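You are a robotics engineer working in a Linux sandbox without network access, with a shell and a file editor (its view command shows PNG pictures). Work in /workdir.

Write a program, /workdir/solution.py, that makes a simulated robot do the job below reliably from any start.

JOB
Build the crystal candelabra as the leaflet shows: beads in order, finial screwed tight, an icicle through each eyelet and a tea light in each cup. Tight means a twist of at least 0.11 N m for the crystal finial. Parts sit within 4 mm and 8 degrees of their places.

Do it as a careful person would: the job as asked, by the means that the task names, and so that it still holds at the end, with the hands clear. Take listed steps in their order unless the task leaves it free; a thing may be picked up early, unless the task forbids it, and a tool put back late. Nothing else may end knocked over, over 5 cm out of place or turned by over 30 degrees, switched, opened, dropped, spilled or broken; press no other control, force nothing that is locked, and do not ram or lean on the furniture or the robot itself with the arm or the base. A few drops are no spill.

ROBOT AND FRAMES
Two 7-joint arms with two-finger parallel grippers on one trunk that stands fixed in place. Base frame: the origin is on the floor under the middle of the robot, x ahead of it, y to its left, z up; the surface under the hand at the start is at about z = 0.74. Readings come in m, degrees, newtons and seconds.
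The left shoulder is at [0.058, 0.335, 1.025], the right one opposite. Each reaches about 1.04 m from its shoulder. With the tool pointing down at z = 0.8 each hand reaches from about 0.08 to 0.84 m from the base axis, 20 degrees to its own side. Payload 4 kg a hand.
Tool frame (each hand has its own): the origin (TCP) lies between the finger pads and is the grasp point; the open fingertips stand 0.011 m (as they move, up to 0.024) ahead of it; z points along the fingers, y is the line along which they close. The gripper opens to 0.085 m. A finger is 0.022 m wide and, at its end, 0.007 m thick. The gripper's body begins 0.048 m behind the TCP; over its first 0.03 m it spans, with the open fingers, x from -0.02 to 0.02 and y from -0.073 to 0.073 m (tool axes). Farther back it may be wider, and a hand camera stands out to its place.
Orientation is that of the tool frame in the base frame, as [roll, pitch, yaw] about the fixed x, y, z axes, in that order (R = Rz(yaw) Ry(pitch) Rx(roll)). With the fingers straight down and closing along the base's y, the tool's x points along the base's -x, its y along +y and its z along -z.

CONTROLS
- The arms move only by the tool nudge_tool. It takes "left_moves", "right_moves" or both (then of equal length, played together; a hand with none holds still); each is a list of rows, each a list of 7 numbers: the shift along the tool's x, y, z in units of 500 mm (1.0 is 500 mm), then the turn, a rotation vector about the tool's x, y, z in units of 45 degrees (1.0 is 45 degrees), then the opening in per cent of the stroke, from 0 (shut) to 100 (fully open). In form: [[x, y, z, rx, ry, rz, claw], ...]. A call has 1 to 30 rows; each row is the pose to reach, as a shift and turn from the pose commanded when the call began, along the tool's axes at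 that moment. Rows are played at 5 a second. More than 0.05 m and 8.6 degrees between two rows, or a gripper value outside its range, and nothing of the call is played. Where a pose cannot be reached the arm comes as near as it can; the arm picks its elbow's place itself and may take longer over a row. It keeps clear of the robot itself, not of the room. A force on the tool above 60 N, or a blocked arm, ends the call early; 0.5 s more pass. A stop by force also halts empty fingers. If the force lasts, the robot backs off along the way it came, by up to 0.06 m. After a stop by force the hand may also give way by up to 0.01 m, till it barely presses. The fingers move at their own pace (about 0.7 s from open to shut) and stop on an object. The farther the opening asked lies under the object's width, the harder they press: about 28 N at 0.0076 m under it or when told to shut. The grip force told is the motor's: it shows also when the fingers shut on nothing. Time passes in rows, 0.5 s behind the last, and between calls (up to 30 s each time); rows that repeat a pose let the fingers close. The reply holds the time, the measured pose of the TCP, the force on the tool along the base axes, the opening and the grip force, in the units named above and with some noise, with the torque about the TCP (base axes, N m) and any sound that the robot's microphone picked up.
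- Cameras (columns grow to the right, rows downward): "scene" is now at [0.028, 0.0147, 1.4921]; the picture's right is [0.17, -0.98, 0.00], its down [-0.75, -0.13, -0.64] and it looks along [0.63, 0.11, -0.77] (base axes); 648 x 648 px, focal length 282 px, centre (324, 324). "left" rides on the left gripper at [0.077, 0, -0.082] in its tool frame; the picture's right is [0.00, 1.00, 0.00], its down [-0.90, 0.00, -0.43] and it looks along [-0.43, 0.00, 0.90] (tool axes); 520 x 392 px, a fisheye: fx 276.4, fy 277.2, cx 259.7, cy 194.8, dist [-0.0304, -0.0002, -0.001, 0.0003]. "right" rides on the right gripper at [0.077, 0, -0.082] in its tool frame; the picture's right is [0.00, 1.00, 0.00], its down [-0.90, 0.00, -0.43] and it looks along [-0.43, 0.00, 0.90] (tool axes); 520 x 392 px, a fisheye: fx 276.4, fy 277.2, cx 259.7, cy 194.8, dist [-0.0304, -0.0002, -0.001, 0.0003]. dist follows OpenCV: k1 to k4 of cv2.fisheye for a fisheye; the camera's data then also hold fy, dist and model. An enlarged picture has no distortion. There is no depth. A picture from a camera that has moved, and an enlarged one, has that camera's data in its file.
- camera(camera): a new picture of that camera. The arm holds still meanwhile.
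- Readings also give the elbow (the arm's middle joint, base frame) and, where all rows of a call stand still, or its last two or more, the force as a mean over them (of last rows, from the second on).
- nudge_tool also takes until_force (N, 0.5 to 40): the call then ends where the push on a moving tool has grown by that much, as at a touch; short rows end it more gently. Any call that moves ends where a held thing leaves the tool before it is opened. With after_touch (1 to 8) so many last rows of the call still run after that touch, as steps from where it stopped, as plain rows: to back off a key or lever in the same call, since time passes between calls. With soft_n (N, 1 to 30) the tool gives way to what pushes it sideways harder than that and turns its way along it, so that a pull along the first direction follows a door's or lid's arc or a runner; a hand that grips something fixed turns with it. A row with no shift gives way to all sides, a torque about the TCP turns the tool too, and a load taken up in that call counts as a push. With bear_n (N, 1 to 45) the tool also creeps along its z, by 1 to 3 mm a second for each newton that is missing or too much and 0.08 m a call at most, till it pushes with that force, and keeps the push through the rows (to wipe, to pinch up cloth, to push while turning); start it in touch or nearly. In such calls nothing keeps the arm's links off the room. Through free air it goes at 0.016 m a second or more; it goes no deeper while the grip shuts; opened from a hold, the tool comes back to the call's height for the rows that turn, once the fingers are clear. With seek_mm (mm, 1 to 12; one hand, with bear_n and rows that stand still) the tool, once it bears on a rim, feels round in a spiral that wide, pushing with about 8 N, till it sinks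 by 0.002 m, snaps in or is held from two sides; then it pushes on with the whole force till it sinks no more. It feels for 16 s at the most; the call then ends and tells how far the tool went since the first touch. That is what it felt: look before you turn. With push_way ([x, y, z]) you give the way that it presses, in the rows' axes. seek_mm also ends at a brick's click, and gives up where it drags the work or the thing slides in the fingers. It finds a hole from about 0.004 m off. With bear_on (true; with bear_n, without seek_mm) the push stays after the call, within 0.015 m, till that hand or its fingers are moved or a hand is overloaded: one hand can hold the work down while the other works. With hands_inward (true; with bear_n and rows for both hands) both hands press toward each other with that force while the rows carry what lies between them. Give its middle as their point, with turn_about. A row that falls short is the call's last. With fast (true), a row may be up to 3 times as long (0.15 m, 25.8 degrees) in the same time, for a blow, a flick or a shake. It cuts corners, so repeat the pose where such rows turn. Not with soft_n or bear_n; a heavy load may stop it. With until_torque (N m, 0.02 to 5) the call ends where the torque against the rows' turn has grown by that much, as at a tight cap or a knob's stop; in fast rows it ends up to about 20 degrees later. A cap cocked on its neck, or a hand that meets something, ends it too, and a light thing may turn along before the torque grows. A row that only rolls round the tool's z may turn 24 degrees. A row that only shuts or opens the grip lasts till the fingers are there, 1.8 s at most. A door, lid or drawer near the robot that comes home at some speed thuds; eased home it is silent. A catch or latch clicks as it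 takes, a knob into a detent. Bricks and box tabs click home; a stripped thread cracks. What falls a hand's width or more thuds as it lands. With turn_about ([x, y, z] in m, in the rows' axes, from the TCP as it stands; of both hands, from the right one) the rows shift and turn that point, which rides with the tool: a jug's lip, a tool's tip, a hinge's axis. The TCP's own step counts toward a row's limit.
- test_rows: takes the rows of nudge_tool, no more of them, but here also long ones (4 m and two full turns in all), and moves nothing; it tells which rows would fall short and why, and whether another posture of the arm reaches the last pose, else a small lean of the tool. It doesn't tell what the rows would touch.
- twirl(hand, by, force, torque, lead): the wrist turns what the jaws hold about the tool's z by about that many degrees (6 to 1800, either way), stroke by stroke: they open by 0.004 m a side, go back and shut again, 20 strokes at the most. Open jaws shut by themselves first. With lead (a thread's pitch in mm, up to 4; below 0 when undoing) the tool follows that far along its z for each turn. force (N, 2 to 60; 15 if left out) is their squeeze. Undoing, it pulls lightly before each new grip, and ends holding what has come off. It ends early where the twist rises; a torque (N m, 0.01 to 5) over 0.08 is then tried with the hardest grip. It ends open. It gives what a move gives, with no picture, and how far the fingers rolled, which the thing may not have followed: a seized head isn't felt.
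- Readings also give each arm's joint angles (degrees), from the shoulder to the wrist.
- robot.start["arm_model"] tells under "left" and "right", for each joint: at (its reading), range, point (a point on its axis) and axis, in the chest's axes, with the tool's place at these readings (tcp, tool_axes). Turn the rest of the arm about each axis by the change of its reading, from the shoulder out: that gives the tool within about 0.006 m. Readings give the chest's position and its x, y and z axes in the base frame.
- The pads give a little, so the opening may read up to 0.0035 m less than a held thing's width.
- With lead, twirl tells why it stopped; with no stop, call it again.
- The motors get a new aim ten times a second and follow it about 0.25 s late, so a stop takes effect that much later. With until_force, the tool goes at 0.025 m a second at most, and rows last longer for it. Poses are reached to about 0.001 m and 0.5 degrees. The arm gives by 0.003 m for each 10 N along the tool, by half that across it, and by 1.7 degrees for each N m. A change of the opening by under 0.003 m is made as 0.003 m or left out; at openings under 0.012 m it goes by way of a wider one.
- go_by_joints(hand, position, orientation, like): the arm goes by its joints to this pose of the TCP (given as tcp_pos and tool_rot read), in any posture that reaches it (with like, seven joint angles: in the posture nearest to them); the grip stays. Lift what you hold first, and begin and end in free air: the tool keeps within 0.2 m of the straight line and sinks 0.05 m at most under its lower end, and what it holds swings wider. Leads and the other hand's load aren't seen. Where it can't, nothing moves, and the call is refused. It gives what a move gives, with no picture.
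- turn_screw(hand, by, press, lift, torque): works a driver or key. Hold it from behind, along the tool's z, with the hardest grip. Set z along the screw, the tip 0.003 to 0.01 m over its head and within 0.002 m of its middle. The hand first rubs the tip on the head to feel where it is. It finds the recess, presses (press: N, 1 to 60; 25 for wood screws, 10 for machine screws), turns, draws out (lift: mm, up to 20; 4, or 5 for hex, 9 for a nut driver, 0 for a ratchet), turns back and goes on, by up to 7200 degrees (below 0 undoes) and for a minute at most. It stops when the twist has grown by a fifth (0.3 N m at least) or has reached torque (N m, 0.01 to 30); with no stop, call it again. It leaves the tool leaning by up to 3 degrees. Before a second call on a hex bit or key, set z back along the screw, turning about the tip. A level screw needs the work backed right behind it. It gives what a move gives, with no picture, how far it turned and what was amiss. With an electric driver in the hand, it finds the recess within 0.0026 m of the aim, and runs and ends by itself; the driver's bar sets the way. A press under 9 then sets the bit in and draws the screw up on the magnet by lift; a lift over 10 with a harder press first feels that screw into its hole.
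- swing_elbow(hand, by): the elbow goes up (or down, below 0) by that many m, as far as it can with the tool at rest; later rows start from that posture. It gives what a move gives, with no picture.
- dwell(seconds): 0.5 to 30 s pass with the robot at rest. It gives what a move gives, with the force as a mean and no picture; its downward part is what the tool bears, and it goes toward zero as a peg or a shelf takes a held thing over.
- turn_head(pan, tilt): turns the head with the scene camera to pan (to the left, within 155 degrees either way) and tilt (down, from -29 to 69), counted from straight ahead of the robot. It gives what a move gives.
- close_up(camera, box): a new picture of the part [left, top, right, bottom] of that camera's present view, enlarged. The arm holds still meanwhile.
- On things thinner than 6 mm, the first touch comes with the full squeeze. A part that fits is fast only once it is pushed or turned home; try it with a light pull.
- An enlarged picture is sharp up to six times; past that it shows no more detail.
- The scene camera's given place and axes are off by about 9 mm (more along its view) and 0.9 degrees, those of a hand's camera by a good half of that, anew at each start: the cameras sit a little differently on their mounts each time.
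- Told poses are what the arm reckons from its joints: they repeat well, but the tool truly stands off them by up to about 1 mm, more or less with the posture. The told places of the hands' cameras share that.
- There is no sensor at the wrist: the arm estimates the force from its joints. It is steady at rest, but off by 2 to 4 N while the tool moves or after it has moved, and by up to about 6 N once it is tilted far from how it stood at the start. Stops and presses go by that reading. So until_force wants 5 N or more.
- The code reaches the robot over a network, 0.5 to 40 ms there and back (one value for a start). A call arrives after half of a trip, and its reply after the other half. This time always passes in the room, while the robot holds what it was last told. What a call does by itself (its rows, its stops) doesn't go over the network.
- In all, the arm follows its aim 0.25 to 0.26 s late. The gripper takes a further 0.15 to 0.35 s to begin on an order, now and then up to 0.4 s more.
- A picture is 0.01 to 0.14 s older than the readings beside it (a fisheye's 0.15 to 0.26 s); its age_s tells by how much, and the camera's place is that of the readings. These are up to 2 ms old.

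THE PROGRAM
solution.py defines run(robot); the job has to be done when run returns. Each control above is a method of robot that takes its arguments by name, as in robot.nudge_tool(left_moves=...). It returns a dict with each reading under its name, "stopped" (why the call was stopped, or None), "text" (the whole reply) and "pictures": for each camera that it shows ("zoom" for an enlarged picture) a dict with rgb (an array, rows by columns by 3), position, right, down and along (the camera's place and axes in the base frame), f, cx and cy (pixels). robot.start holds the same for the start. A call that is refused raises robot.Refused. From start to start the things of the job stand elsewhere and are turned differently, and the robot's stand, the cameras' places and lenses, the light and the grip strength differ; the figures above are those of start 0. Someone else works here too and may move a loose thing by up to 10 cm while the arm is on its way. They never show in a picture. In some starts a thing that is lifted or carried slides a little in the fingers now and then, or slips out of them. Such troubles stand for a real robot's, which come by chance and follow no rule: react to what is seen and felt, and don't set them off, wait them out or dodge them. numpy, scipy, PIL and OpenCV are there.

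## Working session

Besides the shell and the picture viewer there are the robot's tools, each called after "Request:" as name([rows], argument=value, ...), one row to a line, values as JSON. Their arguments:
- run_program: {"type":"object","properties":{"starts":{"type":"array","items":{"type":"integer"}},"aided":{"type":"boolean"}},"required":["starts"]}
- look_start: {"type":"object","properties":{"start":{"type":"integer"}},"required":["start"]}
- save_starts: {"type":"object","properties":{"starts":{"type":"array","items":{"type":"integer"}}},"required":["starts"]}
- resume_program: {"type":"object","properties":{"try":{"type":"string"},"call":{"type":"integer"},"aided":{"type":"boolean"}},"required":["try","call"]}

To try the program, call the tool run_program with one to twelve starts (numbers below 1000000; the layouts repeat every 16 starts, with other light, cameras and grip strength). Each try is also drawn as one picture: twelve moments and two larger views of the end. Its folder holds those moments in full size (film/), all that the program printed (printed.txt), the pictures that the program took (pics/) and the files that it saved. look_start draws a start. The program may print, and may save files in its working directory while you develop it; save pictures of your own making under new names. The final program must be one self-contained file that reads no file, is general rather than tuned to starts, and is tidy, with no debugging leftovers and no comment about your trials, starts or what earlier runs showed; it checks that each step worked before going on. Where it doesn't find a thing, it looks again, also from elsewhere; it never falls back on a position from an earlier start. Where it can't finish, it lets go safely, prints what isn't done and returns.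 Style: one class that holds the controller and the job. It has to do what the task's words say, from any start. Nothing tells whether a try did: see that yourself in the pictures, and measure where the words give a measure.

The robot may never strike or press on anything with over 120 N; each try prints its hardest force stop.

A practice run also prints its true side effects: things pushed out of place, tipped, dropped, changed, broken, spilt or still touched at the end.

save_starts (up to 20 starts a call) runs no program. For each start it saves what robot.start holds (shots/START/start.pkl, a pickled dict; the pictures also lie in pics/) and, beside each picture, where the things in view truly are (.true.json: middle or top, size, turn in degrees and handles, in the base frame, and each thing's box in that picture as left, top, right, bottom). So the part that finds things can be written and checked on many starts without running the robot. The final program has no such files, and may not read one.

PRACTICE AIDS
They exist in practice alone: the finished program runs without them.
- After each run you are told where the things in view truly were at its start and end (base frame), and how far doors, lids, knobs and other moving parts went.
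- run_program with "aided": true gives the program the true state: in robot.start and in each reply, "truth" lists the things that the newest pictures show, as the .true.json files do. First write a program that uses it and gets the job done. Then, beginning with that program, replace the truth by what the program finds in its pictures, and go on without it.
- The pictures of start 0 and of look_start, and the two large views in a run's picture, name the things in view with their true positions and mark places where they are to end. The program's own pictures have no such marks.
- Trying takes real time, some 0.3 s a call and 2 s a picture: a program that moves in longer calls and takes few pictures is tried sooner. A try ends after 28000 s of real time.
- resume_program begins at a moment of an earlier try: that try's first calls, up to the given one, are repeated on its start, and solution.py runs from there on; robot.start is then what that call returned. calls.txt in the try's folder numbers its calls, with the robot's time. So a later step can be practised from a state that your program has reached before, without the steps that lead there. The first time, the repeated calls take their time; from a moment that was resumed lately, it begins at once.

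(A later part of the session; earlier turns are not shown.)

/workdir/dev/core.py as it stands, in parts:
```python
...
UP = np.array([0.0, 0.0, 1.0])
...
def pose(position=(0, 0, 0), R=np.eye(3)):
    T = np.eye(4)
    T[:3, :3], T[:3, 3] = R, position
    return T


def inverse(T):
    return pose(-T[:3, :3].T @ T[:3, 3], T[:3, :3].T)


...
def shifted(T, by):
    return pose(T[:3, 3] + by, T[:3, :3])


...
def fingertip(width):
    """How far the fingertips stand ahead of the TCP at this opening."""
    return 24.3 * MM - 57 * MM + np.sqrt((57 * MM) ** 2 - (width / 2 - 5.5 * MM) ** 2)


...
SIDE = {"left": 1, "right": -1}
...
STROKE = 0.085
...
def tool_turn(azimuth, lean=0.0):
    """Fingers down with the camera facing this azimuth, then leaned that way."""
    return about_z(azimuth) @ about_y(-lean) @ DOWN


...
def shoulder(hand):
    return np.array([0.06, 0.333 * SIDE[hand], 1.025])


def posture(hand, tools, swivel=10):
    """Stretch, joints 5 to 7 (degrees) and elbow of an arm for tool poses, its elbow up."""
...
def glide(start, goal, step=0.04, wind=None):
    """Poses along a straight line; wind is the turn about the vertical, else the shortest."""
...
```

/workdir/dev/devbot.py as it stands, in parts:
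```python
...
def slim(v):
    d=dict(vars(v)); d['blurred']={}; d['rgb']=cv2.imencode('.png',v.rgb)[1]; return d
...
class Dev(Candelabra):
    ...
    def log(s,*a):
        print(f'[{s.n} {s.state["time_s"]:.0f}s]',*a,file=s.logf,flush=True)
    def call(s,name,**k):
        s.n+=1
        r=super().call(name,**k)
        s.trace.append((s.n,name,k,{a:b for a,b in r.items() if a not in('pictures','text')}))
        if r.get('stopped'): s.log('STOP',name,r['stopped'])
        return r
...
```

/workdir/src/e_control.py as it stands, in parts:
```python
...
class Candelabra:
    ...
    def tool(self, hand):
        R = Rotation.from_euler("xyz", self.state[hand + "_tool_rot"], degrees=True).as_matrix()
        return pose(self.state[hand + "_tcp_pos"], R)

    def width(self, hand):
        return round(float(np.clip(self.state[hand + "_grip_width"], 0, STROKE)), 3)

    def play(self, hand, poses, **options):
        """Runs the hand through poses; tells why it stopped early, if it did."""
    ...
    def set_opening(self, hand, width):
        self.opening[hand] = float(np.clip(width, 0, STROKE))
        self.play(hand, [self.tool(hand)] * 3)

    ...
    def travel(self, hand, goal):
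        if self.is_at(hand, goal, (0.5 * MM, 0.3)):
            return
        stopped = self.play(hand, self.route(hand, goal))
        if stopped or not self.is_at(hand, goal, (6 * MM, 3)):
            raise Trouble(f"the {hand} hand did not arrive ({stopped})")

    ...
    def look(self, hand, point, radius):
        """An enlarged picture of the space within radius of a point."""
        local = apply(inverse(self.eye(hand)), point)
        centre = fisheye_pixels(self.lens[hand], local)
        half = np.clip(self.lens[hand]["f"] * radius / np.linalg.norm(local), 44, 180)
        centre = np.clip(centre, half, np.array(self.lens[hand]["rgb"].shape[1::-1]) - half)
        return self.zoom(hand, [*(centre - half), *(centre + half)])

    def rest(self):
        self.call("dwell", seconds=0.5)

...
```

```bash
cd /workdir && cat src/d_arm.py src/e_control.py && cat dev/devbot.py dev/build.sh solution.py
```

```text
# -------------------------------------------------------------------------- arms

SIDE = {"left": 1, "right": -1}
DOWN = np.diag([-1.0, 1.0, -1.0])
CAMERA = pose((0.077, 0, -0.082), about_y(-25.5) @ about_z(90))
STROKE = 0.085
UPPER_ARM, FOREARM, WRIST = 0.4208, 0.3143, 0.3095


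def tool_turn(azimuth, lean=0.0):
    """Fingers down with the camera facing this azimuth, then leaned that way."""
    return about_z(azimuth) @ about_y(-lean) @ DOWN


def tilt_and_yaw(R):
    tilt = swing(-UP, R[:, 2])
    return turn_vector(tilt), heading(tilt.T @ R @ DOWN)


def shoulder(hand):
    return np.array([0.06, 0.333 * SIDE[hand], 1.025])


def posture(hand, tools, swivel=10):
    """Stretch, joints 5 to 7 (degrees) and elbow of an arm for tool poses, its elbow up."""
    side, z, y = SIDE[hand], tools[..., :3, 2], tools[..., :3, 1]
    line = tools[..., :3, 3] - WRIST * z - shoulder(hand)
    stretch, way = np.linalg.norm(line, axis=-1, keepdims=True), unit(line)
    length = np.clip(stretch, 0.12, UPPER_ARM + FOREARM - MM)
    along = (UPPER_ARM ** 2 - FOREARM ** 2 + length ** 2) / (2 * length)
    left = unit(np.cross(UP, way))
    out = np.cos(np.radians(swivel)) * np.cross(way, left) + side * np.sin(np.radians(swivel)) * left
    upper = along * way + np.sqrt(UPPER_ARM ** 2 - along ** 2) * out
    fore = unit(length * way - upper)
    hinge4, hinge6 = unit(np.cross(upper, fore)), unit(np.cross(fore, z))

    def between(a, b, axis):
        return np.degrees(np.arctan2((np.cross(a, b) * axis).sum(-1), (a * b).sum(-1)))

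    return SimpleNamespace(stretch=stretch[..., 0], joint5=between(hinge4, hinge6, fore),
                           joint6=between(fore, z, hinge6), joint7=side * between(-hinge6, y, z),
                           elbow=shoulder(hand) + upper)


def ease(hand, tools):
    """How far the arm is from its limits, in degrees or the like; below 0 it is beyond them."""
    arm = posture(hand, tools)
    return np.min([(0.722 - arm.stretch) * 500, (arm.stretch - 0.27) * 500, 150 - np.abs(arm.joint5),
                   111 - arm.joint6, arm.joint6 - 15], axis=0)


def glide(start, goal, step=0.04, wind=None):
    """Poses along a straight line; wind is the turn about the vertical, else the shortest."""
    (tilt0, yaw0), (tilt1, yaw1) = tilt_and_yaw(start[:3, :3]), tilt_and_yaw(goal[:3, :3])
    wind = wrap(yaw1 - yaw0) if wind is None else wind
    shift = goal[:3, 3] - start[:3, 3]
    sweep = np.hypot(wind, np.degrees(np.linalg.norm(tilt1 - tilt0)))
    count = max(1, int(np.ceil(max(np.linalg.norm(shift) / step, sweep / 7))))
    return [pose(start[:3, 3] + s * shift, turn(tilt0 + s * (tilt1 - tilt0)) @ tool_turn(yaw0 + s * wind))
            for s in np.arange(1, count + 1) / count]


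def box_gaps(points, boxes):
    """For each box, the distance to the nearest of the points; below 0 if one is inside."""
    over = np.maximum(boxes[:, None, 0] - points, points - boxes[:, None, 1])
    outside = np.sqrt((np.maximum(over, 0) ** 2).sum(-1).min(1))
    return np.where(outside > 0, outside, over.max(-1).min(1))


def box_corners(boxes):
    return np.concatenate([boxes[:, choice, range(3)] for choice in product((0, 1), repeat=3)])


class Trouble(Exception):
    """A step did not go as meant; the job looks again and tries anew."""



# --------------------------------------------------------------------------- job

TABLE_TOP, MAT_TOP = 0.740, 0.748
MAT = np.array([0.16, 0.38])
# Survey stations: the camera's place on the mat (away from the robot, toward the hand's
# own side), the way it faces (degrees toward that side) and the tool's lean.
STATIONS = [(-0.10, 0.20, 50, 12), (-0.03, -0.04, 90, 0), (-0.03, 0.13, 90, 0), (-0.03, 0.28, 90, 5),
            (0.11, 0.28, 180, -8), (0.11, 0.08, 200, -12), (-0.03, 0.22, 270, 10)]


class Candelabra:
    """The controller of the two arms and the job that it does with them."""

    def __init__(self, robot):
        self.robot = robot
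        self.state = dict(robot.start)
        self.lens = dict(robot.start["pictures"])
        self.opening = {hand: STROKE for hand in SIDE}
        self.mount = {hand: np.eye(4) for hand in SIDE}
        self.calibrated = set()
        self.held = {hand: None for hand in SIDE}
        self.things = []
        self.mat = None
        self.table_end = None

    # ---- controls

    def call(self, name, **arguments):
        reply = getattr(self.robot, name)(**arguments)
        self.state.update(reply)
        return reply

    def tool(self, hand):
        R = Rotation.from_euler("xyz", self.state[hand + "_tool_rot"], degrees=True).as_matrix()
        return pose(self.state[hand + "_tcp_pos"], R)

    def width(self, hand):
        return round(float(np.clip(self.state[hand + "_grip_width"], 0, STROKE)), 3)

    def play(self, hand, poses, **options):
        """Runs the hand through poses; tells why it stopped early, if it did."""
        while poses:
            origin, rows = inverse(self.tool(hand)), []
            for T in poses[:24]:
                step = origin @ T
                rows.append([*(step[:3, 3] / 0.5).tolist(), *(np.degrees(turn_vector(step[:3, :3])) / 45).tolist(),
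                             100 * self.opening[hand] / STROKE])
            stopped = self.call("nudge_tool", **{hand + "_moves": rows}, **options)["stopped"]
            if stopped:
                return stopped
            poses = poses[24:]
            if poses and not self.is_at(hand, origin=inverse(origin) @ step, within=(8 * MM, 1.4)):
                return "fell short"
        return None

    def is_at(self, hand, origin, within):
        off = inverse(origin) @ self.tool(hand)
        return np.linalg.norm(off[:3, 3]) < within[0] and np.degrees(np.linalg.norm(turn_vector(off[:3, :3]))) < within[1]

    def set_opening(self, hand, width):
        self.opening[hand] = float(np.clip(width, 0, STROKE))
        self.play(hand, [self.tool(hand)] * 3)

    # ---- room to move

    def floor(self, points):
        """The height of the mat or the table under points."""
        on_mat = (np.abs(apply(inverse(self.mat), points)[..., :2]) < MAT + 2 * MM).all(-1)
        return np.where(on_mat, MAT_TOP, TABLE_TOP)

    def obstacles(self, without=()):
        clouds = [apply(item.T, shape(item.kind).cloud) for item in self.things
                  if not any(item is other for other in without)]
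        return np.vstack([np.zeros((1, 3)), *clouds])

    def body(self, hand):
        """The hand with what it holds, as boxes in the tool frame."""
        boxes, held = hand_boxes(self.width(hand)), self.held[hand]
        if held is None:
            return boxes
        cloud = apply(held.grip, shape(held.kind).cloud)
        return np.concatenate([boxes, [[cloud.min(0), cloud.max(0)]]])

    def room(self, T, boxes, cloud):
        """The least gap between boxes on the tool and the things, the table or the wall."""
        gap = 0.1
        if self.mat is not None:
            corners = apply(T, box_corners(boxes))
            gap = min(gap, (corners[:, 2] - self.floor(corners)).min(),
                      (apply(inverse(self.mat), corners)[:, 1] - self.table_end).min() - 0.015)
        local = apply(inverse(T), cloud)
        local = local[((local > boxes[:, 0].min(0) - 0.04) & (local < boxes[:, 1].max(0) + 0.04)).all(1)]
        return min(gap, box_gaps(local, boxes).min()) if len(local) else gap

    def wrist_follows(self, hand, path):
        """Whether the last joint stays in its range along a path from where the hand is."""
        joint = np.unwrap(posture(hand, np.array([self.tool(hand), *path])).joint7, period=360)
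        joint += 360 * round((self.state[hand + "_joint angles"][6] - joint[0]) / 360)
        return abs(joint[-1]) < 168 and np.abs(joint).max() < max(172, abs(joint[0]) + 12)

    def raised(self, hand, T, height):
        """A pose above T, drawn toward the shoulder as far as the arm needs."""
        above = shifted(T, UP * max(0.0, height - T[2, 3]))
        inward = unit((shoulder(hand) - T[:3, 3]) * [1, 1, 0])
        options = np.array([shifted(above, inward * d) for d in np.arange(0, 0.2, 0.01)])
        return options[np.argmax(np.minimum(ease(hand, options), min(1.0, ease(hand, T))))]

    def route(self, hand, goal, margin=0.02):
        """The lowest clear path to a pose that the arm can follow."""
        start, boxes, cloud = self.tool(hand), self.body(hand), self.obstacles()
        ends = [(T[:3, 3], self.room(T, boxes, cloud)) for T in (start, goal)]
        limit = min(0.0, ease(hand, start), ease(hand, goal)) - 3
        shortest = wrap(tilt_and_yaw(goal[:3, :3])[1] - tilt_and_yaw(start[:3, :3])[1])
        best = (-1.0, None)
        for height, level in product([0, *np.arange(0.84, 1.13, 0.04)], (False, True)):
            if 0 < height < min(start[2, 3], goal[2, 3]):
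                continue
            tops = [pose(T[:3, 3], tool_turn(tilt_and_yaw(T[:3, :3])[1])) if level else T for T in (start, goal)]
            first, last = (self.raised(hand, T, height) for T in tops)
            for wind in (shortest, shortest - 360 * np.sign(shortest)):
                legs = [(start, first, None), (first, last, wind), (last, goal, None)]
                legs = [leg for leg in legs if leg[2] is not None or not np.allclose(leg[0], leg[1])]
                fine = [T for a, b, w in legs for T in glide(a, b, 0.012, w)]
                if ease(hand, np.array(fine)).min() < limit or not self.wrist_follows(hand, fine):
                    continue
                spare = min(self.room(T, boxes, cloud)
                            - min(margin, *(gap - MM + 0.1 * np.linalg.norm(T[:3, 3] - p) for p, gap in ends))
                            for T in fine)
                if spare > best[0]:
                    best = (spare, [T for a, b, w in legs for T in [*glide(a, b, 0.035, w), b]])
                if spare >= 0:
                    return best[1]
        if best[0] < -margin / 2:
            raise Trouble(f"no clear way for the {hand} hand")
        return best[1]

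    def travel(self, hand, goal):
        if self.is_at(hand, goal, (0.5 * MM, 0.3)):
            return
        stopped = self.play(hand, self.route(hand, goal))
        if stopped or not self.is_at(hand, goal, (6 * MM, 3)):
            raise Trouble(f"the {hand} hand did not arrive ({stopped})")

    def park(self, hand):
        self.travel(hand, pose((0.30, 0.30 * SIDE[hand], 1.10), tool_turn(110 * SIDE[hand])))

    # ---- cameras

    def view_of(self, camera, picture):
        return SimpleNamespace(rgb=picture["rgb"], f=picture["f"], centre=np.array([picture["cx"], picture["cy"]]) - 0.5,
                               T=told_pose(picture) @ self.mount.get(camera, np.eye(4)), blurred={}, camera=camera,
                               hands=[(self.tool(hand), self.width(hand)) for hand in SIDE])

    def zoom(self, camera, box):
        reply = self.call("close_up", camera=camera, box=[int(round(side)) for side in box])
        return self.view_of(camera, reply["pictures"]["zoom"])

    def eye(self, hand, T=None):
        return (self.tool(hand) if T is None else T) @ CAMERA @ self.mount[hand]

    def look(self, hand, point, radius):
        """An enlarged picture of the space within radius of a point."""
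        local = apply(inverse(self.eye(hand)), point)
        centre = fisheye_pixels(self.lens[hand], local)
        half = np.clip(self.lens[hand]["f"] * radius / np.linalg.norm(local), 44, 180)
        centre = np.clip(centre, half, np.array(self.lens[hand]["rgb"].shape[1::-1]) - half)
        return self.zoom(hand, [*(centre - half), *(centre + half)])

    def rest(self):
        self.call("dwell", seconds=0.5)

    def find_mat(self):
        """Places the mat and the table's right end from the head camera."""
        xs, ys = np.arange(0.15, 1.1, 0.004), np.arange(-1.0, 1.0, 0.004)
        for pan, tilt in [(None, None), (0, 55), (20, 55), (-20, 55), (0, 40)]:
            if pan is not None:
                self.call("turn_head", pan=pan, tilt=tilt)
            view = self.view_of("scene", self.call("camera", camera="scene")["pictures"]["scene"])
            rgb, valid = top_view(view, pose(UP * MAT_TOP), xs, ys)
            warm, light = warmth(rgb), rgb.mean(-1)
            wood = valid & (warm > np.percentile(warm[valid], 80) - 0.09)
            dark = valid & ~wood & (light < 0.75 * np.median(light[wood])) & (warm < np.median(warm[wood]) - 0.17)
            dark = cv2.morphologyEx(dark.astype(np.uint8), cv2.MORPH_OPEN, np.ones((5, 5)))
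            for contour in cv2.findContours(dark, cv2.RETR_EXTERNAL, cv2.CHAIN_APPROX_SIMPLE)[0]:
                centre, size, yaw = cv2.minAreaRect(contour)
                if np.abs(np.sort(size) * 0.002 - MAT).max() < 0.025:
                    self.mat = pose([xs[0] + 0.004 * centre[0], ys[0] + 0.004 * centre[1], MAT_TOP],
                                    about_z(wrap(yaw, 90)))
                    right = -np.arange(MAT[1] + 0.01, MAT[1] + 0.5, 0.004)
                    rgb, valid = top_view(view, self.mat, np.arange(-0.1, 0.15, 0.004), right)
                    table = np.median(warmth(rgb), axis=1) > np.median(warm[wood]) - 0.1
                    self.table_end = right[np.argmin(table & valid.all(1))]
                    return
        raise Trouble("the mat was not found")

    def station(self, hand, away, aside, azimuth, lean):
        """A tool pose that holds the camera high over a place of the mat, or as near as is easy."""
        side = SIDE[hand]
        for change, inward in product((0, 15, -15, 30, -30), np.arange(0, 0.25, 0.02)):
            R = tool_turn(heading(self.mat) + side * azimuth + change, lean)
            T = pose(apply(self.mat, [away - inward, side * aside, 0.39]) - R @ CAMERA[:3, 3], R)
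            if (ease(hand, T) > 2 and abs(posture(hand, T).joint7) < 145
                    and self.room(T, self.body(hand), self.obstacles()) > 0.03):
                return T
        return None

    def scan(self, hand):
        """Pictures of the table from the hand's stations, a list for each; the first scan calibrates."""
        stations, wide = [], []
        for place in STATIONS:
            T = self.station(hand, *place)
            if T is None:
                continue
            self.travel(hand, T)
            self.rest()
            if hand not in self.calibrated:
                wide.append(self.call("camera", camera=hand)["pictures"][hand])
            tiles = []
            for column, row in product((140, 260, 380), (65, 185)):
                eye = self.eye(hand)
                ray = eye[:3, :3] @ fisheye_rays(self.lens[hand], np.array([[column, row]]))[0]
                spot = apply(inverse(self.mat), eye[:3, 3] + ray * (MAT_TOP - eye[2, 3]) / ray[2])
                if -0.24 < spot[0] < 0.42 and -0.68 < spot[1] < 0.68:
                    tiles.append(self.zoom(hand, [column - 65, row - 65, column + 65, row + 65]))
            stations.append(tiles)
        if wide:
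            self.mount[hand], agreeing = mounting_error(wide)
            if agreeing < 150:
                raise Trouble(f"the {hand} camera could not be calibrated")
            self.calibrated.add(hand)
            for view in (view for tiles in stations for view in tiles):
                view.T = view.T @ self.mount[hand]
        self.park(hand)
        return stations
import pickle,time,numpy as np,cv2,traceback
import core
from core import *
np.set_printoptions(suppress=True,precision=4,linewidth=200)
def slim(v):
    d=dict(vars(v)); d['blurred']={}; d['rgb']=cv2.imencode('.png',v.rgb)[1]; return d
def fat(d):
    d=dict(d); d['rgb']=cv2.imdecode(d['rgb'],cv2.IMREAD_COLOR); d['blurred']={}; return SimpleNamespace(**d)
class Dev(Candelabra):
    def __init__(s,robot):
        super().__init__(robot); s.n=0; s.trace=[]; s.logf=open('log.txt','w'); s.t0=time.time()
    def log(s,*a):
        print(f'[{s.n} {s.state["time_s"]:.0f}s]',*a,file=s.logf,flush=True)
    def call(s,name,**k):
        s.n+=1
        r=super().call(name,**k)
        s.trace.append((s.n,name,k,{a:b for a,b in r.items() if a not in('pictures','text')}))
        if r.get('stopped'): s.log('STOP',name,r['stopped'])
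        return r
    def dump(s): pickle.dump(s.trace,open('trace.pkl','wb'))
#!/bin/bash
cd /workdir; cat src/*.py > dev/core.py
import sys,os,time
sys.path.insert(0,'/workdir/dev')
from devbot import *
class D(Dev):
    def play(s,hand,poses,**o):
        for i in range(0,len(poses),4):
            st=super().play(hand,poses[i:i+4],**o)
            T=s.tool(hand)
            s.log(hand,T[:3,3],round(tilt_and_yaw(T[:3,:3])[1]),s.state[hand+'_joint angles'],s.state[hand+'_elbow'],np.round(posture(hand,T).elbow,2))
            if st: return st
    def zoom(s,*a): return SimpleNamespace(T=np.eye(4))
def run(robot):
    c=D(robot)
    try:
        for h in SIDE: c.park(h)
        c.find_mat(); c.calibrated={'right'}
        c.scan('right')
    finally: c.dump()
```

View /workdir/start0/pics/000_scene.png

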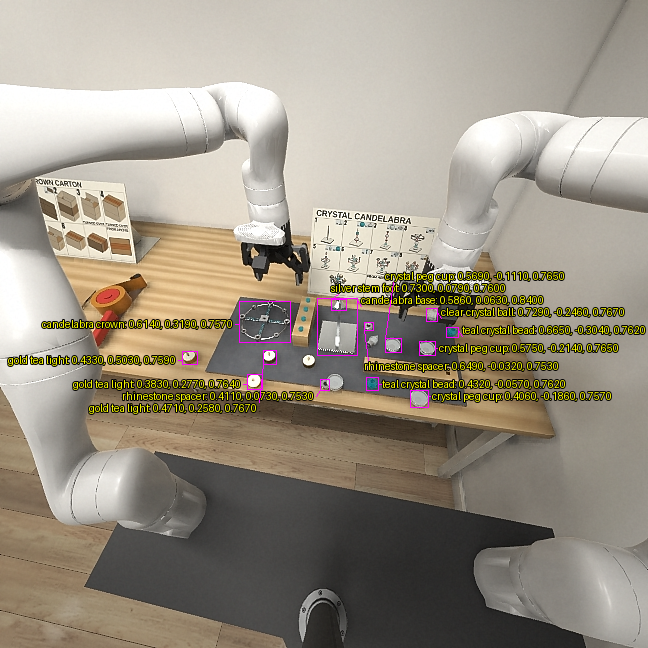

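```bash
cd /workdir && cat dev/lm.py dev/mont.py dev/grid.py && cat runs/008_start11/log.txt | cut -c1-170 | head -60; ls runs/008_start11 runs/008_start11/film; python -c "
import json;d=json.load(open('shots/0/pics/000_scene.true.json')) if __import__('os').path.exists('shots/0/pics/000_scene.true.json') else None;print(d)"; ls shots/0 shots/0/pics
```

```text
import sys,pickle,numpy as np
from PIL import Image,ImageDraw
# lm.py log out cols size tagfilter|indices
L=pickle.load(open(sys.argv[1],'rb')); out,cols,sz=sys.argv[2],int(sys.argv[3]),int(sys.argv[4]); sel=sys.argv[5:]
idx=[i for i,e in enumerate(L) if not sel or e['tag'] in sel or str(i) in sel]
rows=(len(idx)+cols-1)//cols
W=Image.new('RGB',(cols*sz,rows*sz))
for j,i in enumerate(idx):
    im=Image.fromarray(L[i]['pic']['rgb']); k=sz/max(im.size); im=im.resize((int(im.size[0]*k),int(im.size[1]*k)),Image.LANCZOS)
    ImageDraw.Draw(im).text((3,3),f"{i} {L[i]['tag']}",fill=(255,0,0))
    W.paste(im,((j%cols)*sz,(j//cols)*sz))
W.save(out,quality=92)
import sys,glob
from PIL import Image,ImageDraw
# usage: mont.py out cols size files...
out,cols,sz=sys.argv[1],int(sys.argv[2]),int(sys.argv[3]); fs=sys.argv[4:]
rows=(len(fs)+cols-1)//cols
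W=Image.new('RGB',(cols*sz,rows*sz))
for i,f in enumerate(fs):
    im=Image.open(f).convert('RGB'); k=sz/max(im.size); im=im.resize((int(im.size[0]*k),int(im.size[1]*k)),Image.LANCZOS)
    ImageDraw.Draw(im).text((3,3),f.split('/')[-1][:-4],fill=(255,0,0))
    W.paste(im,((i%cols)*sz,(i//cols)*sz))
W.save(out,quality=92)
import numpy as np,cv2
def ortho(pic,O,ex,ey,xr,yr,res,grid=0.01,label=1):
    xs=np.arange(xr[0],xr[1],res); ys=np.arange(yr[1],yr[0],-res)
    X=O+xs[None,:,None]*ex+ys[:,None,None]*ey
    d=X-pic['position']; z=d@pic['along']
    u=pic['cx']+pic['f']*(d@pic['right'])/z-0.5; v=pic['cy']+pic['f']*(d@pic['down'])/z-0.5
    im=cv2.remap(pic['rgb'],u.astype('f4'),v.astype('f4'),cv2.INTER_CUBIC)
    o=im.copy()
    if grid:
        for g in np.arange(np.ceil(xr[0]/grid),xr[1]/grid):
            c=int(round((g*grid-xr[0])/res)); cv2.line(o,(c,0),(c,len(ys)),(255,0,0) if g==0 else (0,160,255),1)
            if g%label==0: cv2.putText(im,f'{g*grid*1000:.0f}',(c-6,10),0,0.33,(255,0,0))
        for g in np.arange(np.ceil(yr[0]/grid),yr[1]/grid):
            c=int(round((yr[1]-g*grid)/res)); cv2.line(o,(0,c),(len(xs),c),(255,0,0) if g==0 else (0,160,255),1)
            if g%label==0: cv2.putText(im,f'{g*grid*1000:.0f}',(0,c),0,0.33,(255,0,0))
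    return cv2.addWeighted(im,0.7,o,0.3,0)
def save(f,im): cv2.imwrite(f,im[...,::-1],[cv2.IMWRITE_JPEG_QUALITY,93])
[1 2s] left [0.459  0.2091 1.0306] 28 [-17.2, 22.5, -48.9, 89.6, 17.6, 75.6, 118.3] [0.2069, 0.3838, 1.4149] [0.19 0.34 1.43]
[2 3s] left [0.4078 0.241  1.0539] 55 [-23.4, 11.2, -44.8, 96.1, 7.9, 75.8, 102.5] [0.128, 0.3671, 1.438] [0.13 0.36 1.44]
[3 4s] left [0.353  0.2691 1.0781] 83 [-28.4, -0.5, -39.2, 101.0, -0.2, 79.2, 86.5] [0.0501, 0.3319, 1.446] [0.06 0.38 1.44]
[4 6s] left [0.2998 0.3012 1.0994] 110 [-34.3, -11.0, -31.5, 104.5, -5.9, 85.0, 74.0] [-0.013, 0.288, 1.4371] [-0.    0.39  1.44]
[5 6s] left [0.3004 0.2993 1.1005] 110 [-34.1, -10.9, -32.2, 104.1, -5.4, 85.3, 73.1] [-0.0118, 0.289, 1.4372] [0.   0.39 1.44]
[6 8s] right [ 0.5074 -0.353   1.0416] 28 [34.9, 26.6, 59.8, 84.8, -23.3, 81.8, -126.9] [0.223, -0.226, 1.399] [ 0.2  -0.38  1.42]
[7 9s] right [ 0.4814 -0.3465  1.0508] 55 [35.4, 20.5, 53.7, 88.1, -16.5, 80.0, -105.0] [0.189, -0.248, 1.4171] [ 0.18 -0.38  1.43]
[8 10s] right [ 0.456  -0.3391  1.0561] 83 [35.4, 14.6, 47.7, 92.1, -11.0, 78.0, -83.3] [0.154, -0.272, 1.4308] [ 0.15 -0.38  1.43]
[9 12s] right [ 0.4298 -0.3338  1.064 ] 111 [34.5, 9.5, 42.1, 94.9, -6.4, 78.1, -60.1] [0.1251, -0.294, 1.4389] [ 0.13 -0.38  1.44]
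[10 13s] right [ 0.404  -0.3266  1.071 ] 139 [34.1, 4.8, 37.5, 97.8, -3.3, 78.4, -37.1] [0.0958, -0.314, 1.444] [ 0.1  -0.38  1.44]
[11 14s] right [ 0.3779 -0.3189  1.0783] 167 [34.6, 0.7, 33.9, 100.0, -0.6, 79.8, -13.9] [0.0708, -0.3302, 1.4451] [ 0.08 -0.38  1.44]
[12 16s] right [ 0.3523 -0.3129  1.0857] -166 [36.5, -3.9, 31.2, 102.4, 2.2, 80.8, 8.6] [0.044, -0.3501, 1.445] [ 0.05 -0.38  1.44]
[13 17s] right [ 0.3256 -0.3065  1.0925] -138 [43.7, -8.8, 32.7, 104.7, 4.9, 82.5, 29.9] [0.0199, -0.377, 1.4409] [ 0.02 -0.39  1.44]
[14 18s] right [ 0.3005 -0.3002  1.0996] -110 [48.2, -13.0, 31.6, 106.1, 6.9, 85.0, 52.3] [0.0041, -0.402, 1.4362] [ 0.   -0.39  1.44]
[15 19s] right [ 0.3006 -0.3004  1.1007] -110 [48.1, -12.9, 31.6, 105.9, 6.9, 85.2, 52.2] [0.0041, -0.402, 1.4362] [ 0.   -0.39  1.44]
[17 20s] right [ 0.3444 -0.2727  1.0879] -84 [52.6, -5.8, 32.8, 103.7, 8.2, 80.3, 74.4] [0.0411, -0.3648, 1.4441] [ 0.05 -0.39  1.44]
[18 22s] right [ 0.3893 -0.2483  1.0773] -59 [54.0, 1.0, 32.0, 100.9, 9.9, 75.6, 96.5] [0.0711, -0.325, 1.4451] [ 0.09 -0.37  1.44]
[19 23s] right [ 0.4002 -0.2403  1.074 ] -52 [54.2, 3.0, 31.2, 99.9, 10.6, 74.7, 101.9] [0.08, -0.3129, 1.4451] [ 0.11 -0.36  1.44]
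[21 25s] right [ 0.4118 -0.1063  1.0631] -75 [61.2, 15.6, 33.3, 87.4, -3.2, 78.5, 76.6] [0.1219, -0.231, 1.4289] [ 0.17 -0.3   1.43]
[22 26s] right [ 0.422  -0.0079  1.0568] -93 [62.2, 26.1, 34.5, 74.3, -14.9, 84.1, 58.4] [0.153, -0.166, 1.4009] [ 0.22 -0.24  1.4 ]
[24 29s] right [ 0.415  -0.1445  1.0562] -93 [57.1, 14.1, 38.4, 91.0, -8.9, 77.8, 69.6] [0.1231, -0.2451, 1.4321] [ 0.17 -0.33  1.43]
[25 30s] right [ 0.4141 -0.1762  1.0568] -93 [54.6, 11.8, 38.9, 93.5, -7.6, 77.1, 72.8] [0.1179, -0.26, 1.436] [ 0.15 -0.34  1.44]
[27 32s] right [ 0.409  -0.3036  1.0617] -92 [44.3, 6.9, 42.0, 97.9, -0.7, 77.3, 85.5] [0.104, -0.297, 1.442] [ 0.12 -0.37  1.44]
[28 33s] right [ 0.4066 -0.3337  1.0632] -93 [41.8, 6.1, 43.0, 98.5, 0.9, 77.1, 88.3] [0.1011, -0.302, 1.4429] [ 0.11 -0.38  1.44]
[30 36s] right [ 0.4315 -0.3086  1.0576] -120 [46.7, 9.1, 47.8, 97.2, -3.3, 74.5, 61.1] [0.1151, -0.283, 1.4389] [ 0.13 -0.37  1.44]
[31 37s] right [ 0.4555 -0.2843  1.0523] -148 [49.7, 11.5, 50.0, 96.5, -6.7, 71.2, 33.4] [0.123, -0.267, 1.4361] [ 0.14 -0.37  1.44]
[32 38s] right [ 0.4788 -0.259   1.0479] -175 [54.0, 15.3, 56.0, 95.0, -12.9, 69.4, 8.8] [0.135, -0.241, 1.429] [ 0.15 -0.36  1.43]
[33 39s] right [ 0.4861 -0.2543  1.0465] 178 [54.6, 16.2, 57.0, 94.8, -14.4, 68.5, 2.2] [0.1379, -0.2351, 1.4271] [ 0.16 -0.36  1.43]
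[35 42s] right [ 0.4971 -0.128   1.0432] 166 [66.9, 25.1, 57.6, 86.3, -17.1, 71.1, -23.3] [0.1399, -0.1639, 1.4029] [ 0.2  -0.3   1.42]
[36 43s] right [ 0.5051 -0.034   1.0418] 158 [71.2, 34.7, 58.2, 74.2, -21.3, 77.1, -39.6] [0.1459, -0.102, 1.368] [ 0.23 -0.24  1.4 ]
[38 46s] right [ 0.4736 -0.0577  1.0528] 132 [74.5, 30.2, 65.4, 81.1, -26.8, 78.4, -58.3] [0.1269, -0.124, 1.386] [ 0.21 -0.27  1.41]
[39 47s] right [ 0.4412 -0.0825  1.0631] 106 [76.9, 25.9, 71.7, 86.9, -30.4, 81.2, -77.6] [0.112, -0.1481, 1.4009] [ 0.18 -0.31  1.43]
[40 48s] right [ 0.4163 -0.1006  1.0704] 88 [80.3, 23.3, 78.6, 91.3, -33.0, 83.6, -91.5] [0.1, -0.162, 1.4091] [ 0.16 -0.33  1.43]
[42 51s] right [ 0.397  -0.1341  1.075 ] 115 [82.0, 14.8, 74.1, 94.8, -22.8, 80.0, -69.9] [0.0859, -0.2189, 1.43] [ 0.13 -0.35  1.44]
[43 52s] right [ 0.3775 -0.1669  1.0804] 141 [84.4, 6.6, 70.7, 97.7, -12.8, 78.4, -50.1] [0.075, -0.277, 1.4422] [ 0.11 -0.36  1.44]
[44 53s] right [ 0.3579 -0.2002  1.0853] 169 [85.6, -2.4, 65.5, 100.5, -2.5, 78.5, -30.6] [0.068, -0.342, 1.4449] [ 0.08 -0.37  1.44]
[45 55s] right [ 0.3393 -0.2334  1.0895] -164 [92.0, -12.2, 63.9, 102.8, 8.2, 81.0, -13.7] [0.0719, -0.413, 1.437] [ 0.06 -0.38  1.44]
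[46 56s] right [ 0.3193 -0.2665  1.0958] -137 [95.0, -22.0, 57.9, 104.7, 17.5, 86.4, 2.9] [0.0822, -0.4822, 1.4169] [ 0.03 -0.39  1.44]
[47 58s] STOP nudge_tool stopped in row 3 (right hand): the arm was blocked (upper arm on something outside); the commanded pose is now the measured one
[47 58s] right [ 0.312  -0.2791  1.0953] -127 [92.9, -21.7, 55.2, 105.6, 19.0, 88.0, 12.3] [0.0758, -0.48, 1.418] [ 0.02 -0.39  1.44]
runs/008_start11:
calls.txt
film
film.png
log.txt
pics
printed.txt
solution.py
trace.pkl

runs/008_start11/film:
00_0s.png
01_5s.png
02_12s.png
03_17s.png
04_19s.png
05_25s.png
06_31s.png
07_37s.png
08_43s.png
09_48s.png
10_53s.png
11_58s.png
{'time_s': 0.0, 'things': [{'name': 'candelabra base', 'centre': [0.586, 0.063, 0.84], 'size': [0.116, 0.116, 0.183], 'yaw': -88.0, 'tilt': 0, 'foot_top_z': [0.748, 0.931], 'box': [317, 298, 357, 355]}, {'name': 'silver stem foot', 'centre': [0.73, 0.079, 0.76], 'size': [0.048, 0.05, 0.026], 'yaw': 65.0, 'tilt': 18, 'foot_top_z': [0.737, 0.783], 'box': [331, 299, 346, 310]}, {'name': 'teal crystal bead', 'centre': [0.432, -0.057, 0.762], 'size': [0.032, 0.034, 0.028], 'yaw': -127.0, 'tilt': 0, 'foot_top_z': [0.748, 0.776], 'box': [366, 377, 378, 390]}, {'name': 'rhinestone spacer', 'centre': [0.649, -0.032, 0.753], 'size': [0.027, 0.028, 0.01], 'yaw': 116.0, 'tilt': 0, 'foot_top_z': [0.748, 0.758], 'box': [364, 322, 373, 330]}, {'name': 'clear crystal ball', 'centre': [0.729, -0.246, 0.767], 'size': [0.042, 0.044, 0.038], 'yaw': 61.0, 'tilt': 0, 'foot_top_z': [0.748, 0.786], 'box': [426, 308, 437, 321]}, {'name': 'rhinestone spacer', 'centre': [0.411, 0.073, 0.753], 'size': [0.027, 0.028, 0.01], 'yaw': 153.0, 'tilt': 0, 'foot_top_z': [0.748, 0.758], 'box': [320, 379, 329, 390]}, {'name': 'candelabra crown', 'centre':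 [0.614, 0.319, 0.757], 'size': [0.175, 0.175, 0.018], 'yaw': -88.0, 'tilt': 0, 'foot_top_z': [0.748, 0.766], 'box': [239, 301, 290, 342]}, {'name': 'teal crystal bead', 'centre': [0.665, -0.304, 0.762], 'size': [0.032, 0.034, 0.028], 'yaw': -38.0, 'tilt': 0, 'foot_top_z': [0.748, 0.776], 'box': [446, 327, 458, 337]}, {'name': 'crystal peg cup', 'centre': [0.406, -0.186, 0.757], 'size': [0.045, 0.045, 0.035], 'yaw': 114.0, 'tilt': 0, 'foot_top_z': [0.74, 0.775], 'box': [410, 390, 428, 407]}, {'name': 'gold tea light', 'centre': [0.383, 0.277, 0.764], 'size': [0.038, 0.038, 0.039], 'yaw': -176.0, 'tilt': 15, 'foot_top_z': [0.74, 0.788], 'box': [247, 374, 262, 389]}, {'name': 'teal icicle', 'centre': [0.555, 0.175, 0.787], 'size': [0.015, 0.015, 0.063], 'yaw': -88.0, 'tilt': 0, 'foot_top_z': [0.756, 0.819]}, {'name': 'crystal peg cup', 'centre': [0.575, -0.214, 0.765], 'size': [0.045, 0.045, 0.035], 'yaw': 150.0, 'tilt': 0, 'foot_top_z': [0.748, 0.783], 'box': [419, 341, 435, 355]}, {'name': 'gold tea light', 'centre': [0.471, 0.258, 0.767], 'size': [0.038, 0.038, 0.039], 'yaw': 94.0, 'tilt': 0, 'foot_top_z': [0.748, 0.787], 'box': [263, 350, 276, 364]}, {'name': 'teal icicle', 'centre': [0.597, 0.176, 0.787], 'size': [0.015, 0.015, 0.063], 'yaw': -88.0, 'tilt': 0, 'foot_top_z': [0.756, 0.819]}, {'name': 'crystal peg cup', 'centre': [0.569, -0.111, 0.765], 'size': [0.045, 0.045, 0.035], 'yaw': 148.0, 'tilt': 0, 'foot_top_z': [0.748, 0.783], 'box': [385, 338, 401, 352]}, {'name': 'gold tea light', 'centre': [0.433, 0.503, 0.759], 'size': [0.038, 0.038, 0.039], 'yaw': 141.0, 'tilt': 0, 'foot_top_z': [0.74, 0.779], 'box': [182, 351, 197, 364]}]}
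shots/0:
pics
start.pkl

shots/0/pics:
000_left.json
000_left.png
000_left.true.json
000_right.json
000_right.png
000_right.true.json
000_scene.json
000_scene.png
000_scene.true.json
```

```bash
cd /workdir && cat > solution.py <<'EOF'
import sys,os,time
sys.path.insert(0,'/workdir/dev')
from devbot import *
def run(robot):
    c=Dev(robot)
    def show(tag,h):
        T=c.tool(h); print(tag,round(c.state['time_s'],1),h,T[:3,3],c.state[h+'_joint angles'],c.state[h+'_elbow'])
    for h in SIDE:
        show('start',h)
        try:
            r=c.call('swing_elbow',hand=h,by=0.1); show('swing',h); print(r['stopped'],r['text'][:200].split('\n')[0])
        except robot.Refused as e: print('ref',e)
    for h in SIDE:
        j=list(c.state[h+'_joint angles']); T=c.tool(h); d=T[:3,3]-shoulder(h)
        az=np.degrees(np.arctan2(d[1],d[0])); p=posture(h,T,0)
        like=[-SIDE[h]*az,j[1],0,j[3],0,j[5],float(p.joint7)]
        try:
            r=c.call('go_by_joints',hand=h,position=list(c.state[h+'_tcp_pos']),orientation=list(c.state[h+'_tool_rot']),like=[float(x) for x in like]); show('joints',h); print(np.round(like),r['stopped'],r['text'][:200].split('\n')[0])
        except robot.Refused as e: print('ref',e)
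    h='right'
    for k in range(2):
      for p,az in [((0.45,-0.3,1.05),-90),((0.45,0.0,1.05),-90),((0.7,0.0,0.98),-90),((0.7,-0.3,0.95),-120),((0.35,-0.3,0.9),-90),((0.45,-0.3,1.05),-90)]:
        c.travel(h,pose(p,tool_turn(az))); show('go',h)
    r=c.call('swing_elbow',hand=h,by=0.1); show('swing',h)
    print({k:(v['range'] if isinstance(v,dict) else v) for k,v in enumerate(robot.start['arm_model']['right']['joints'])} if 'joints' in robot.start['arm_model']['right'] else robot.start['arm_model']['right'].keys())
EOF
```

```text
(no output)
```

Request:
run_program(starts=[11])

```text
start 11: the program crashed; ended at 21 s after 8 calls; force stops 0; side effects: none; picture: runs/009_start11/film.png
truly, at the start (base frame, m): candelabra base middle [0.465, 0.04, 0.84], turned -93.0 degrees; silver stem foot middle [0.564, 0.001, 0.761], turned 89.0 degrees; teal crystal bead middle [0.424, -0.129, 0.762], turned 170.0 degrees; rhinestone spacer middle [0.617, 0.058, 0.749], turned -17.0 degrees; clear crystal ball middle [0.552, -0.212, 0.767], turned -156.0 degrees; rhinestone spacer middle [0.468, -0.266, 0.753], turned -80.0 degrees; candelabra crown middle [0.512, 0.293, 0.757], turned -93.0 degrees; teal crystal bead middle [0.295, 0.009, 0.762], turned -18.0 degrees; crystal peg cup middle [0.316, -0.331, 0.759], turned 14.0 degrees; gold tea light middle [0.298, 0.139, 0.767], turned 1.0 degrees; teal icicle middle [0.443, 0.154, 0.787], turned -93.0 degrees; crystal peg cup middle [0.359, 0.081, 0.765], turned 167.0 degrees; gold tea light middle [0.348, 0.248, 0.767], turned -11.0 degrees; teal icicle middle [0.485, 0.152, 0.787], turned -93.0 degrees; crystal peg cup middle [0.316, -0.14, 0.762], turned -83.0 degrees; gold tea light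 middle [0.283, 0.271, 0.764], turned -169.0 degrees
truly, at the end (base frame, m): candelabra base middle [0.465, 0.04, 0.84], turned -93.0 degrees; silver stem foot middle [0.564, 0.001, 0.761], turned 89.0 degrees; teal crystal bead middle [0.424, -0.129, 0.762], turned 170.0 degrees; rhinestone spacer middle [0.617, 0.058, 0.749], turned -17.0 degrees; clear crystal ball middle [0.552, -0.212, 0.767], turned -156.0 degrees; rhinestone spacer middle [0.468, -0.266, 0.753], turned -80.0 degrees; candelabra crown middle [0.512, 0.293, 0.757], turned -93.0 degrees; teal crystal bead middle [0.295, 0.009, 0.762], turned -18.0 degrees; crystal peg cup middle [0.316, -0.331, 0.759], turned 14.0 degrees; gold tea light middle [0.298, 0.139, 0.767], turned 1.0 degrees; teal icicle middle [0.443, 0.154, 0.787], turned -93.0 degrees; crystal peg cup middle [0.359, 0.081, 0.765], turned 167.0 degrees; gold tea light middle [0.348, 0.248, 0.767], turned -11.0 degrees; teal icicle middle [0.485, 0.152, 0.787], turned -93.0 degrees; crystal peg cup middle [0.316, -0.14, 0.762], turned -83.0 degrees; gold tea light middle [0.283, 0.271, 0.764], turned -169.0 degrees
start 0.0 left [0.513  0.1797 1.0076] [-12.1, 33.8, -52.4, 80.8, 26.9, 78.3, 139.1] [0.2832, 0.3859, 1.3771]
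swing 1.9 left [0.513  0.1796 1.0078] [5.7, 26.1, -19.6, 81.5, 8.9, 73.7, 154.1] [0.2428, 0.3179, 1.4041]
None time_s: 1.9
start 1.9 right [ 0.5337 -0.3594  1.0349] [33.8, 33.2, 65.5, 80.3, -30.1, 85.3, -149.8] [0.2608, -0.207, 1.3739]
swing 4.2 right [ 0.5335 -0.3596  1.035 ] [8.9, 23.7, 19.6, 79.4, -8.0, 78.3, -169.4] [0.23, -0.3089, 1.4088]
None time_s: 4.2
joints 5.7 left [0.5128 0.1797 1.0076] [16.6, 24.6, -2.5, 82.1, 1.2, 73.1, 160.8] [0.229, 0.285, 1.407]
[ 19.  26.   0.  82.   0.  74. 161.] None time_s: 5.7
joints 7.1 right [ 0.5333 -0.3594  1.0345] [-1.0, 23.3, 4.2, 79.0, -1.8, 77.8, -174.9] [0.227, -0.3381, 1.4111]
[  -3.   24.    0.   79.    0.   78. -177.] None time_s: 7.1
go 16.1 right [ 0.4502 -0.2996  1.0498] [-35.6, 19.5, -54.6, 90.9, 15.9, 78.1, 69.4] [0.1661, -0.4161, 1.423]
go 18.7 right [0.4501 0.0007 1.0504] [15.8, 35.4, -48.0, 67.2, 25.7, 87.5, 31.0] [0.293, -0.272, 1.3699]
Traceback (most recent call last):
  File "solution.py", line 23, in run
    c.travel(h,pose(p,tool_turn(az))); show('go',h)
    ~~~~~~~~^^^^^^^^^^^^^^^^^^^^^^^^^
  File "/workdir/dev/core.py", line 664, in travel
    raise Trouble(f"the {hand} hand did not arrive ({stopped})")
core.Trouble: the right hand did not arrive (None)
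```

```bash
cd /workdir && cat > dev/exp.py <<'EOF'
from devbot import *
W=dict(foot=.048,bead=.0325,spacer=.0276,ball=.0428,cup=.0452,light=.0372,icicle=.0148,crown=.022,finial=.025)
class X(Dev):
    def __init__(s,robot):
        super().__init__(robot); s.pics=[]
        for h in SIDE: s.opening[h]=s.width(h)
    def snap(s,tag,hand,p,r):
        s.rest(); v=s.look(hand,np.array(p),r); d=slim(v); d['tag']=tag; s.pics.append(d); return v
    def dump(s):
        super().dump(); pickle.dump(s.pics,open('pics.pkl','wb'))
    def go(s,hand,T,step=0.035,**o):
        st=s.play(hand,glide(s.tool(hand),T,step)+[T],**o); s.log('go',hand,s.tool(hand)[:3,3],s.state[hand+'_force'],s.state[hand+'_torque'],st,s.state.get('sound')); return st
    def over(s,hand,T,z=1.02):
        c=s.tool(hand)
        if c[2,3]<z: s.go(hand,shifted(c,UP*(z-c[2,3])))
        s.travel(hand,shifted(T,UP*(z-T[2,3])))
    def pick(s,hand,kind,p,az,tip,z=1.0,squeeze=.005):
        """p = bottom centre"""
        w=W[kind]; T=pose(np.array(p)+UP*(tip+fingertip(w)),tool_turn(az))
        s.opening[hand]=w+.016
        s.over(hand,T,z); s.go(hand,shifted(T,UP*.06)); s.snap(kind+' above',hand,np.array(p)+UP*.01,.04)
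        s.go(hand,T,.015,until_force=8); s.snap(kind+' at',hand,np.array(p)+UP*.01,.035)
        s.set_opening(hand,w-squeeze); s.log('grip',s.width(hand),s.state[hand+'_gripper_force'])
        G=inverse(s.tool(hand))@pose(p)
        s.go(hand,shifted(T,UP*.08)); s.snap(kind+' held',hand,(s.tool(hand)@G)[:3,3]+UP*.01,.035)
        return G
    def say(s,r):
        t=r['text']; s.log([l for l in t.split('\n') if 'sound' in l.lower() or 'heard' in l.lower() or 'thud' in l or 'click' in l])
EOF
cat > solution.py <<'EOF'
import sys,os,time
sys.path.insert(0,'/workdir/dev')
from exp import *
def run(robot):
    c=X(robot)
    try:
        h='right'
        c.call('swing_elbow',hand=h,by=0.1)
        c.travel('left',pose((.45,.35,1.05),tool_turn(90)))
        c.travel(h,pose((.5,-.2,1.03),tool_turn(-90)))
        c.call('swing_elbow',hand=h,by=0.1)
        rod=np.array([.465,.04,.931])
        for kind,p,az,tip in [('foot',(.564,.001,.748),-150,.0015),('bead',(.424,-.129,.748),-90,.007),('spacer',(.468,-.266,.748),-90,.0015),('ball',(.552,-.212,.748),-90,.011)]:
            G=c.pick(h,kind,p,az,tip)
            R=c.tool(h)[:3,:3]
            T=pose(rod+UP*.006)@inverse(G)
            c.over(h,T,1.0); c.go(h,T); c.snap(kind+' over rod',h,rod,.04)
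            low=T.copy(); low[2,3]=.931-.044
            st=c.go(h,low,.006,until_force=6)
            c.snap(kind+' low',h,c.tool(h)[:3,3]-UP*.015,.04)
            c.opening[h]=W[kind]+.014
            r=c.call('nudge_tool',right_moves=[[0,0,0,0,0,0,100*c.opening[h]/STROKE]]*5); c.log(r['text'].replace('\n',' | ')[:120],{k:v for k,v in r.items() if 'sound' in k})
            c.go(h,shifted(T,UP*.03)); c.snap(kind+' placed',h,rod-UP*.12,.08)
            print(kind,st,[k for k in r.keys()] if kind=='foot' else '')
    finally: c.dump()
EOF
```

```text
(no output)
```

Request:
run_program(starts=[11])

```text
start 11: the program ran to its end; ended at 135 s after 100 calls; force stops 0; side effects: none; picture: runs/010_start11/film.png
truly, at the start (base frame, m): candelabra base middle [0.465, 0.04, 0.84], turned -93.0 degrees; silver stem foot middle [0.564, 0.001, 0.761], turned 89.0 degrees; teal crystal bead middle [0.424, -0.129, 0.762], turned 170.0 degrees; rhinestone spacer middle [0.617, 0.058, 0.749], turned -17.0 degrees; clear crystal ball middle [0.552, -0.212, 0.767], turned -156.0 degrees; rhinestone spacer middle [0.468, -0.266, 0.753], turned -80.0 degrees; candelabra crown middle [0.512, 0.293, 0.757], turned -93.0 degrees; teal crystal bead middle [0.295, 0.009, 0.762], turned -18.0 degrees; crystal peg cup middle [0.316, -0.331, 0.759], turned 14.0 degrees; gold tea light middle [0.298, 0.139, 0.767], turned 1.0 degrees; teal icicle middle [0.443, 0.154, 0.787], turned -93.0 degrees; crystal peg cup middle [0.359, 0.081, 0.765], turned 167.0 degrees; gold tea light middle [0.348, 0.248, 0.767], turned -11.0 degrees; teal icicle middle [0.485, 0.152, 0.787], turned -93.0 degrees; crystal peg cup middle [0.316, -0.14, 0.762], turned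 -83.0 degrees; gold tea light middle [0.283, 0.271, 0.764], turned -169.0 degrees
truly, at the end (base frame, m): candelabra base middle [0.465, 0.04, 0.84], turned -93.0 degrees; silver stem foot middle [0.465, 0.04, 0.774], turned 79.0 degrees; teal crystal bead middle [0.465, 0.039, 0.801], turned 179.0 degrees; rhinestone spacer middle [0.617, 0.058, 0.749], turned -17.0 degrees; clear crystal ball middle [0.465, 0.039, 0.844], turned -152.0 degrees; rhinestone spacer middle [0.465, 0.039, 0.82], turned -68.0 degrees; candelabra crown middle [0.512, 0.293, 0.757], turned -93.0 degrees; teal crystal bead middle [0.295, 0.009, 0.762], turned -18.0 degrees; crystal peg cup middle [0.316, -0.331, 0.759], turned 14.0 degrees; gold tea light middle [0.298, 0.139, 0.767], turned 1.0 degrees; teal icicle middle [0.443, 0.154, 0.787], turned -93.0 degrees; crystal peg cup middle [0.359, 0.081, 0.765], turned 167.0 degrees; gold tea light middle [0.348, 0.248, 0.767], turned -11.0 degrees; teal icicle middle [0.485, 0.152, 0.787], turned -93.0 degrees; crystal peg cup middle [0.316, -0.14, 0.762], turned -83.0 degrees; gold tea light middle [0.283, 0.271, 0.764], turned -169.0 degrees
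foot None ['stopped', 'text', 'time_s', 'left_tcp_pos', 'left_tool_rot', 'left_force', 'left_mean force', 'left_torque', 'left_grip_width', 'left_gripper_force', 'left_joint angles', 'left_elbow', 'right_tcp_pos', 'right_tool_rot', 'right_force', 'right_mean force', 'right_torque', 'right_grip_width', 'right_gripper_force', 'right_joint angles', 'right_elbow', "right joints allow a turn about the tool's z of", 'chest position', 'chest axes', 'head pan, tilt', 'heard', 'pictures']
bead None 
spacer None 
ball None
```

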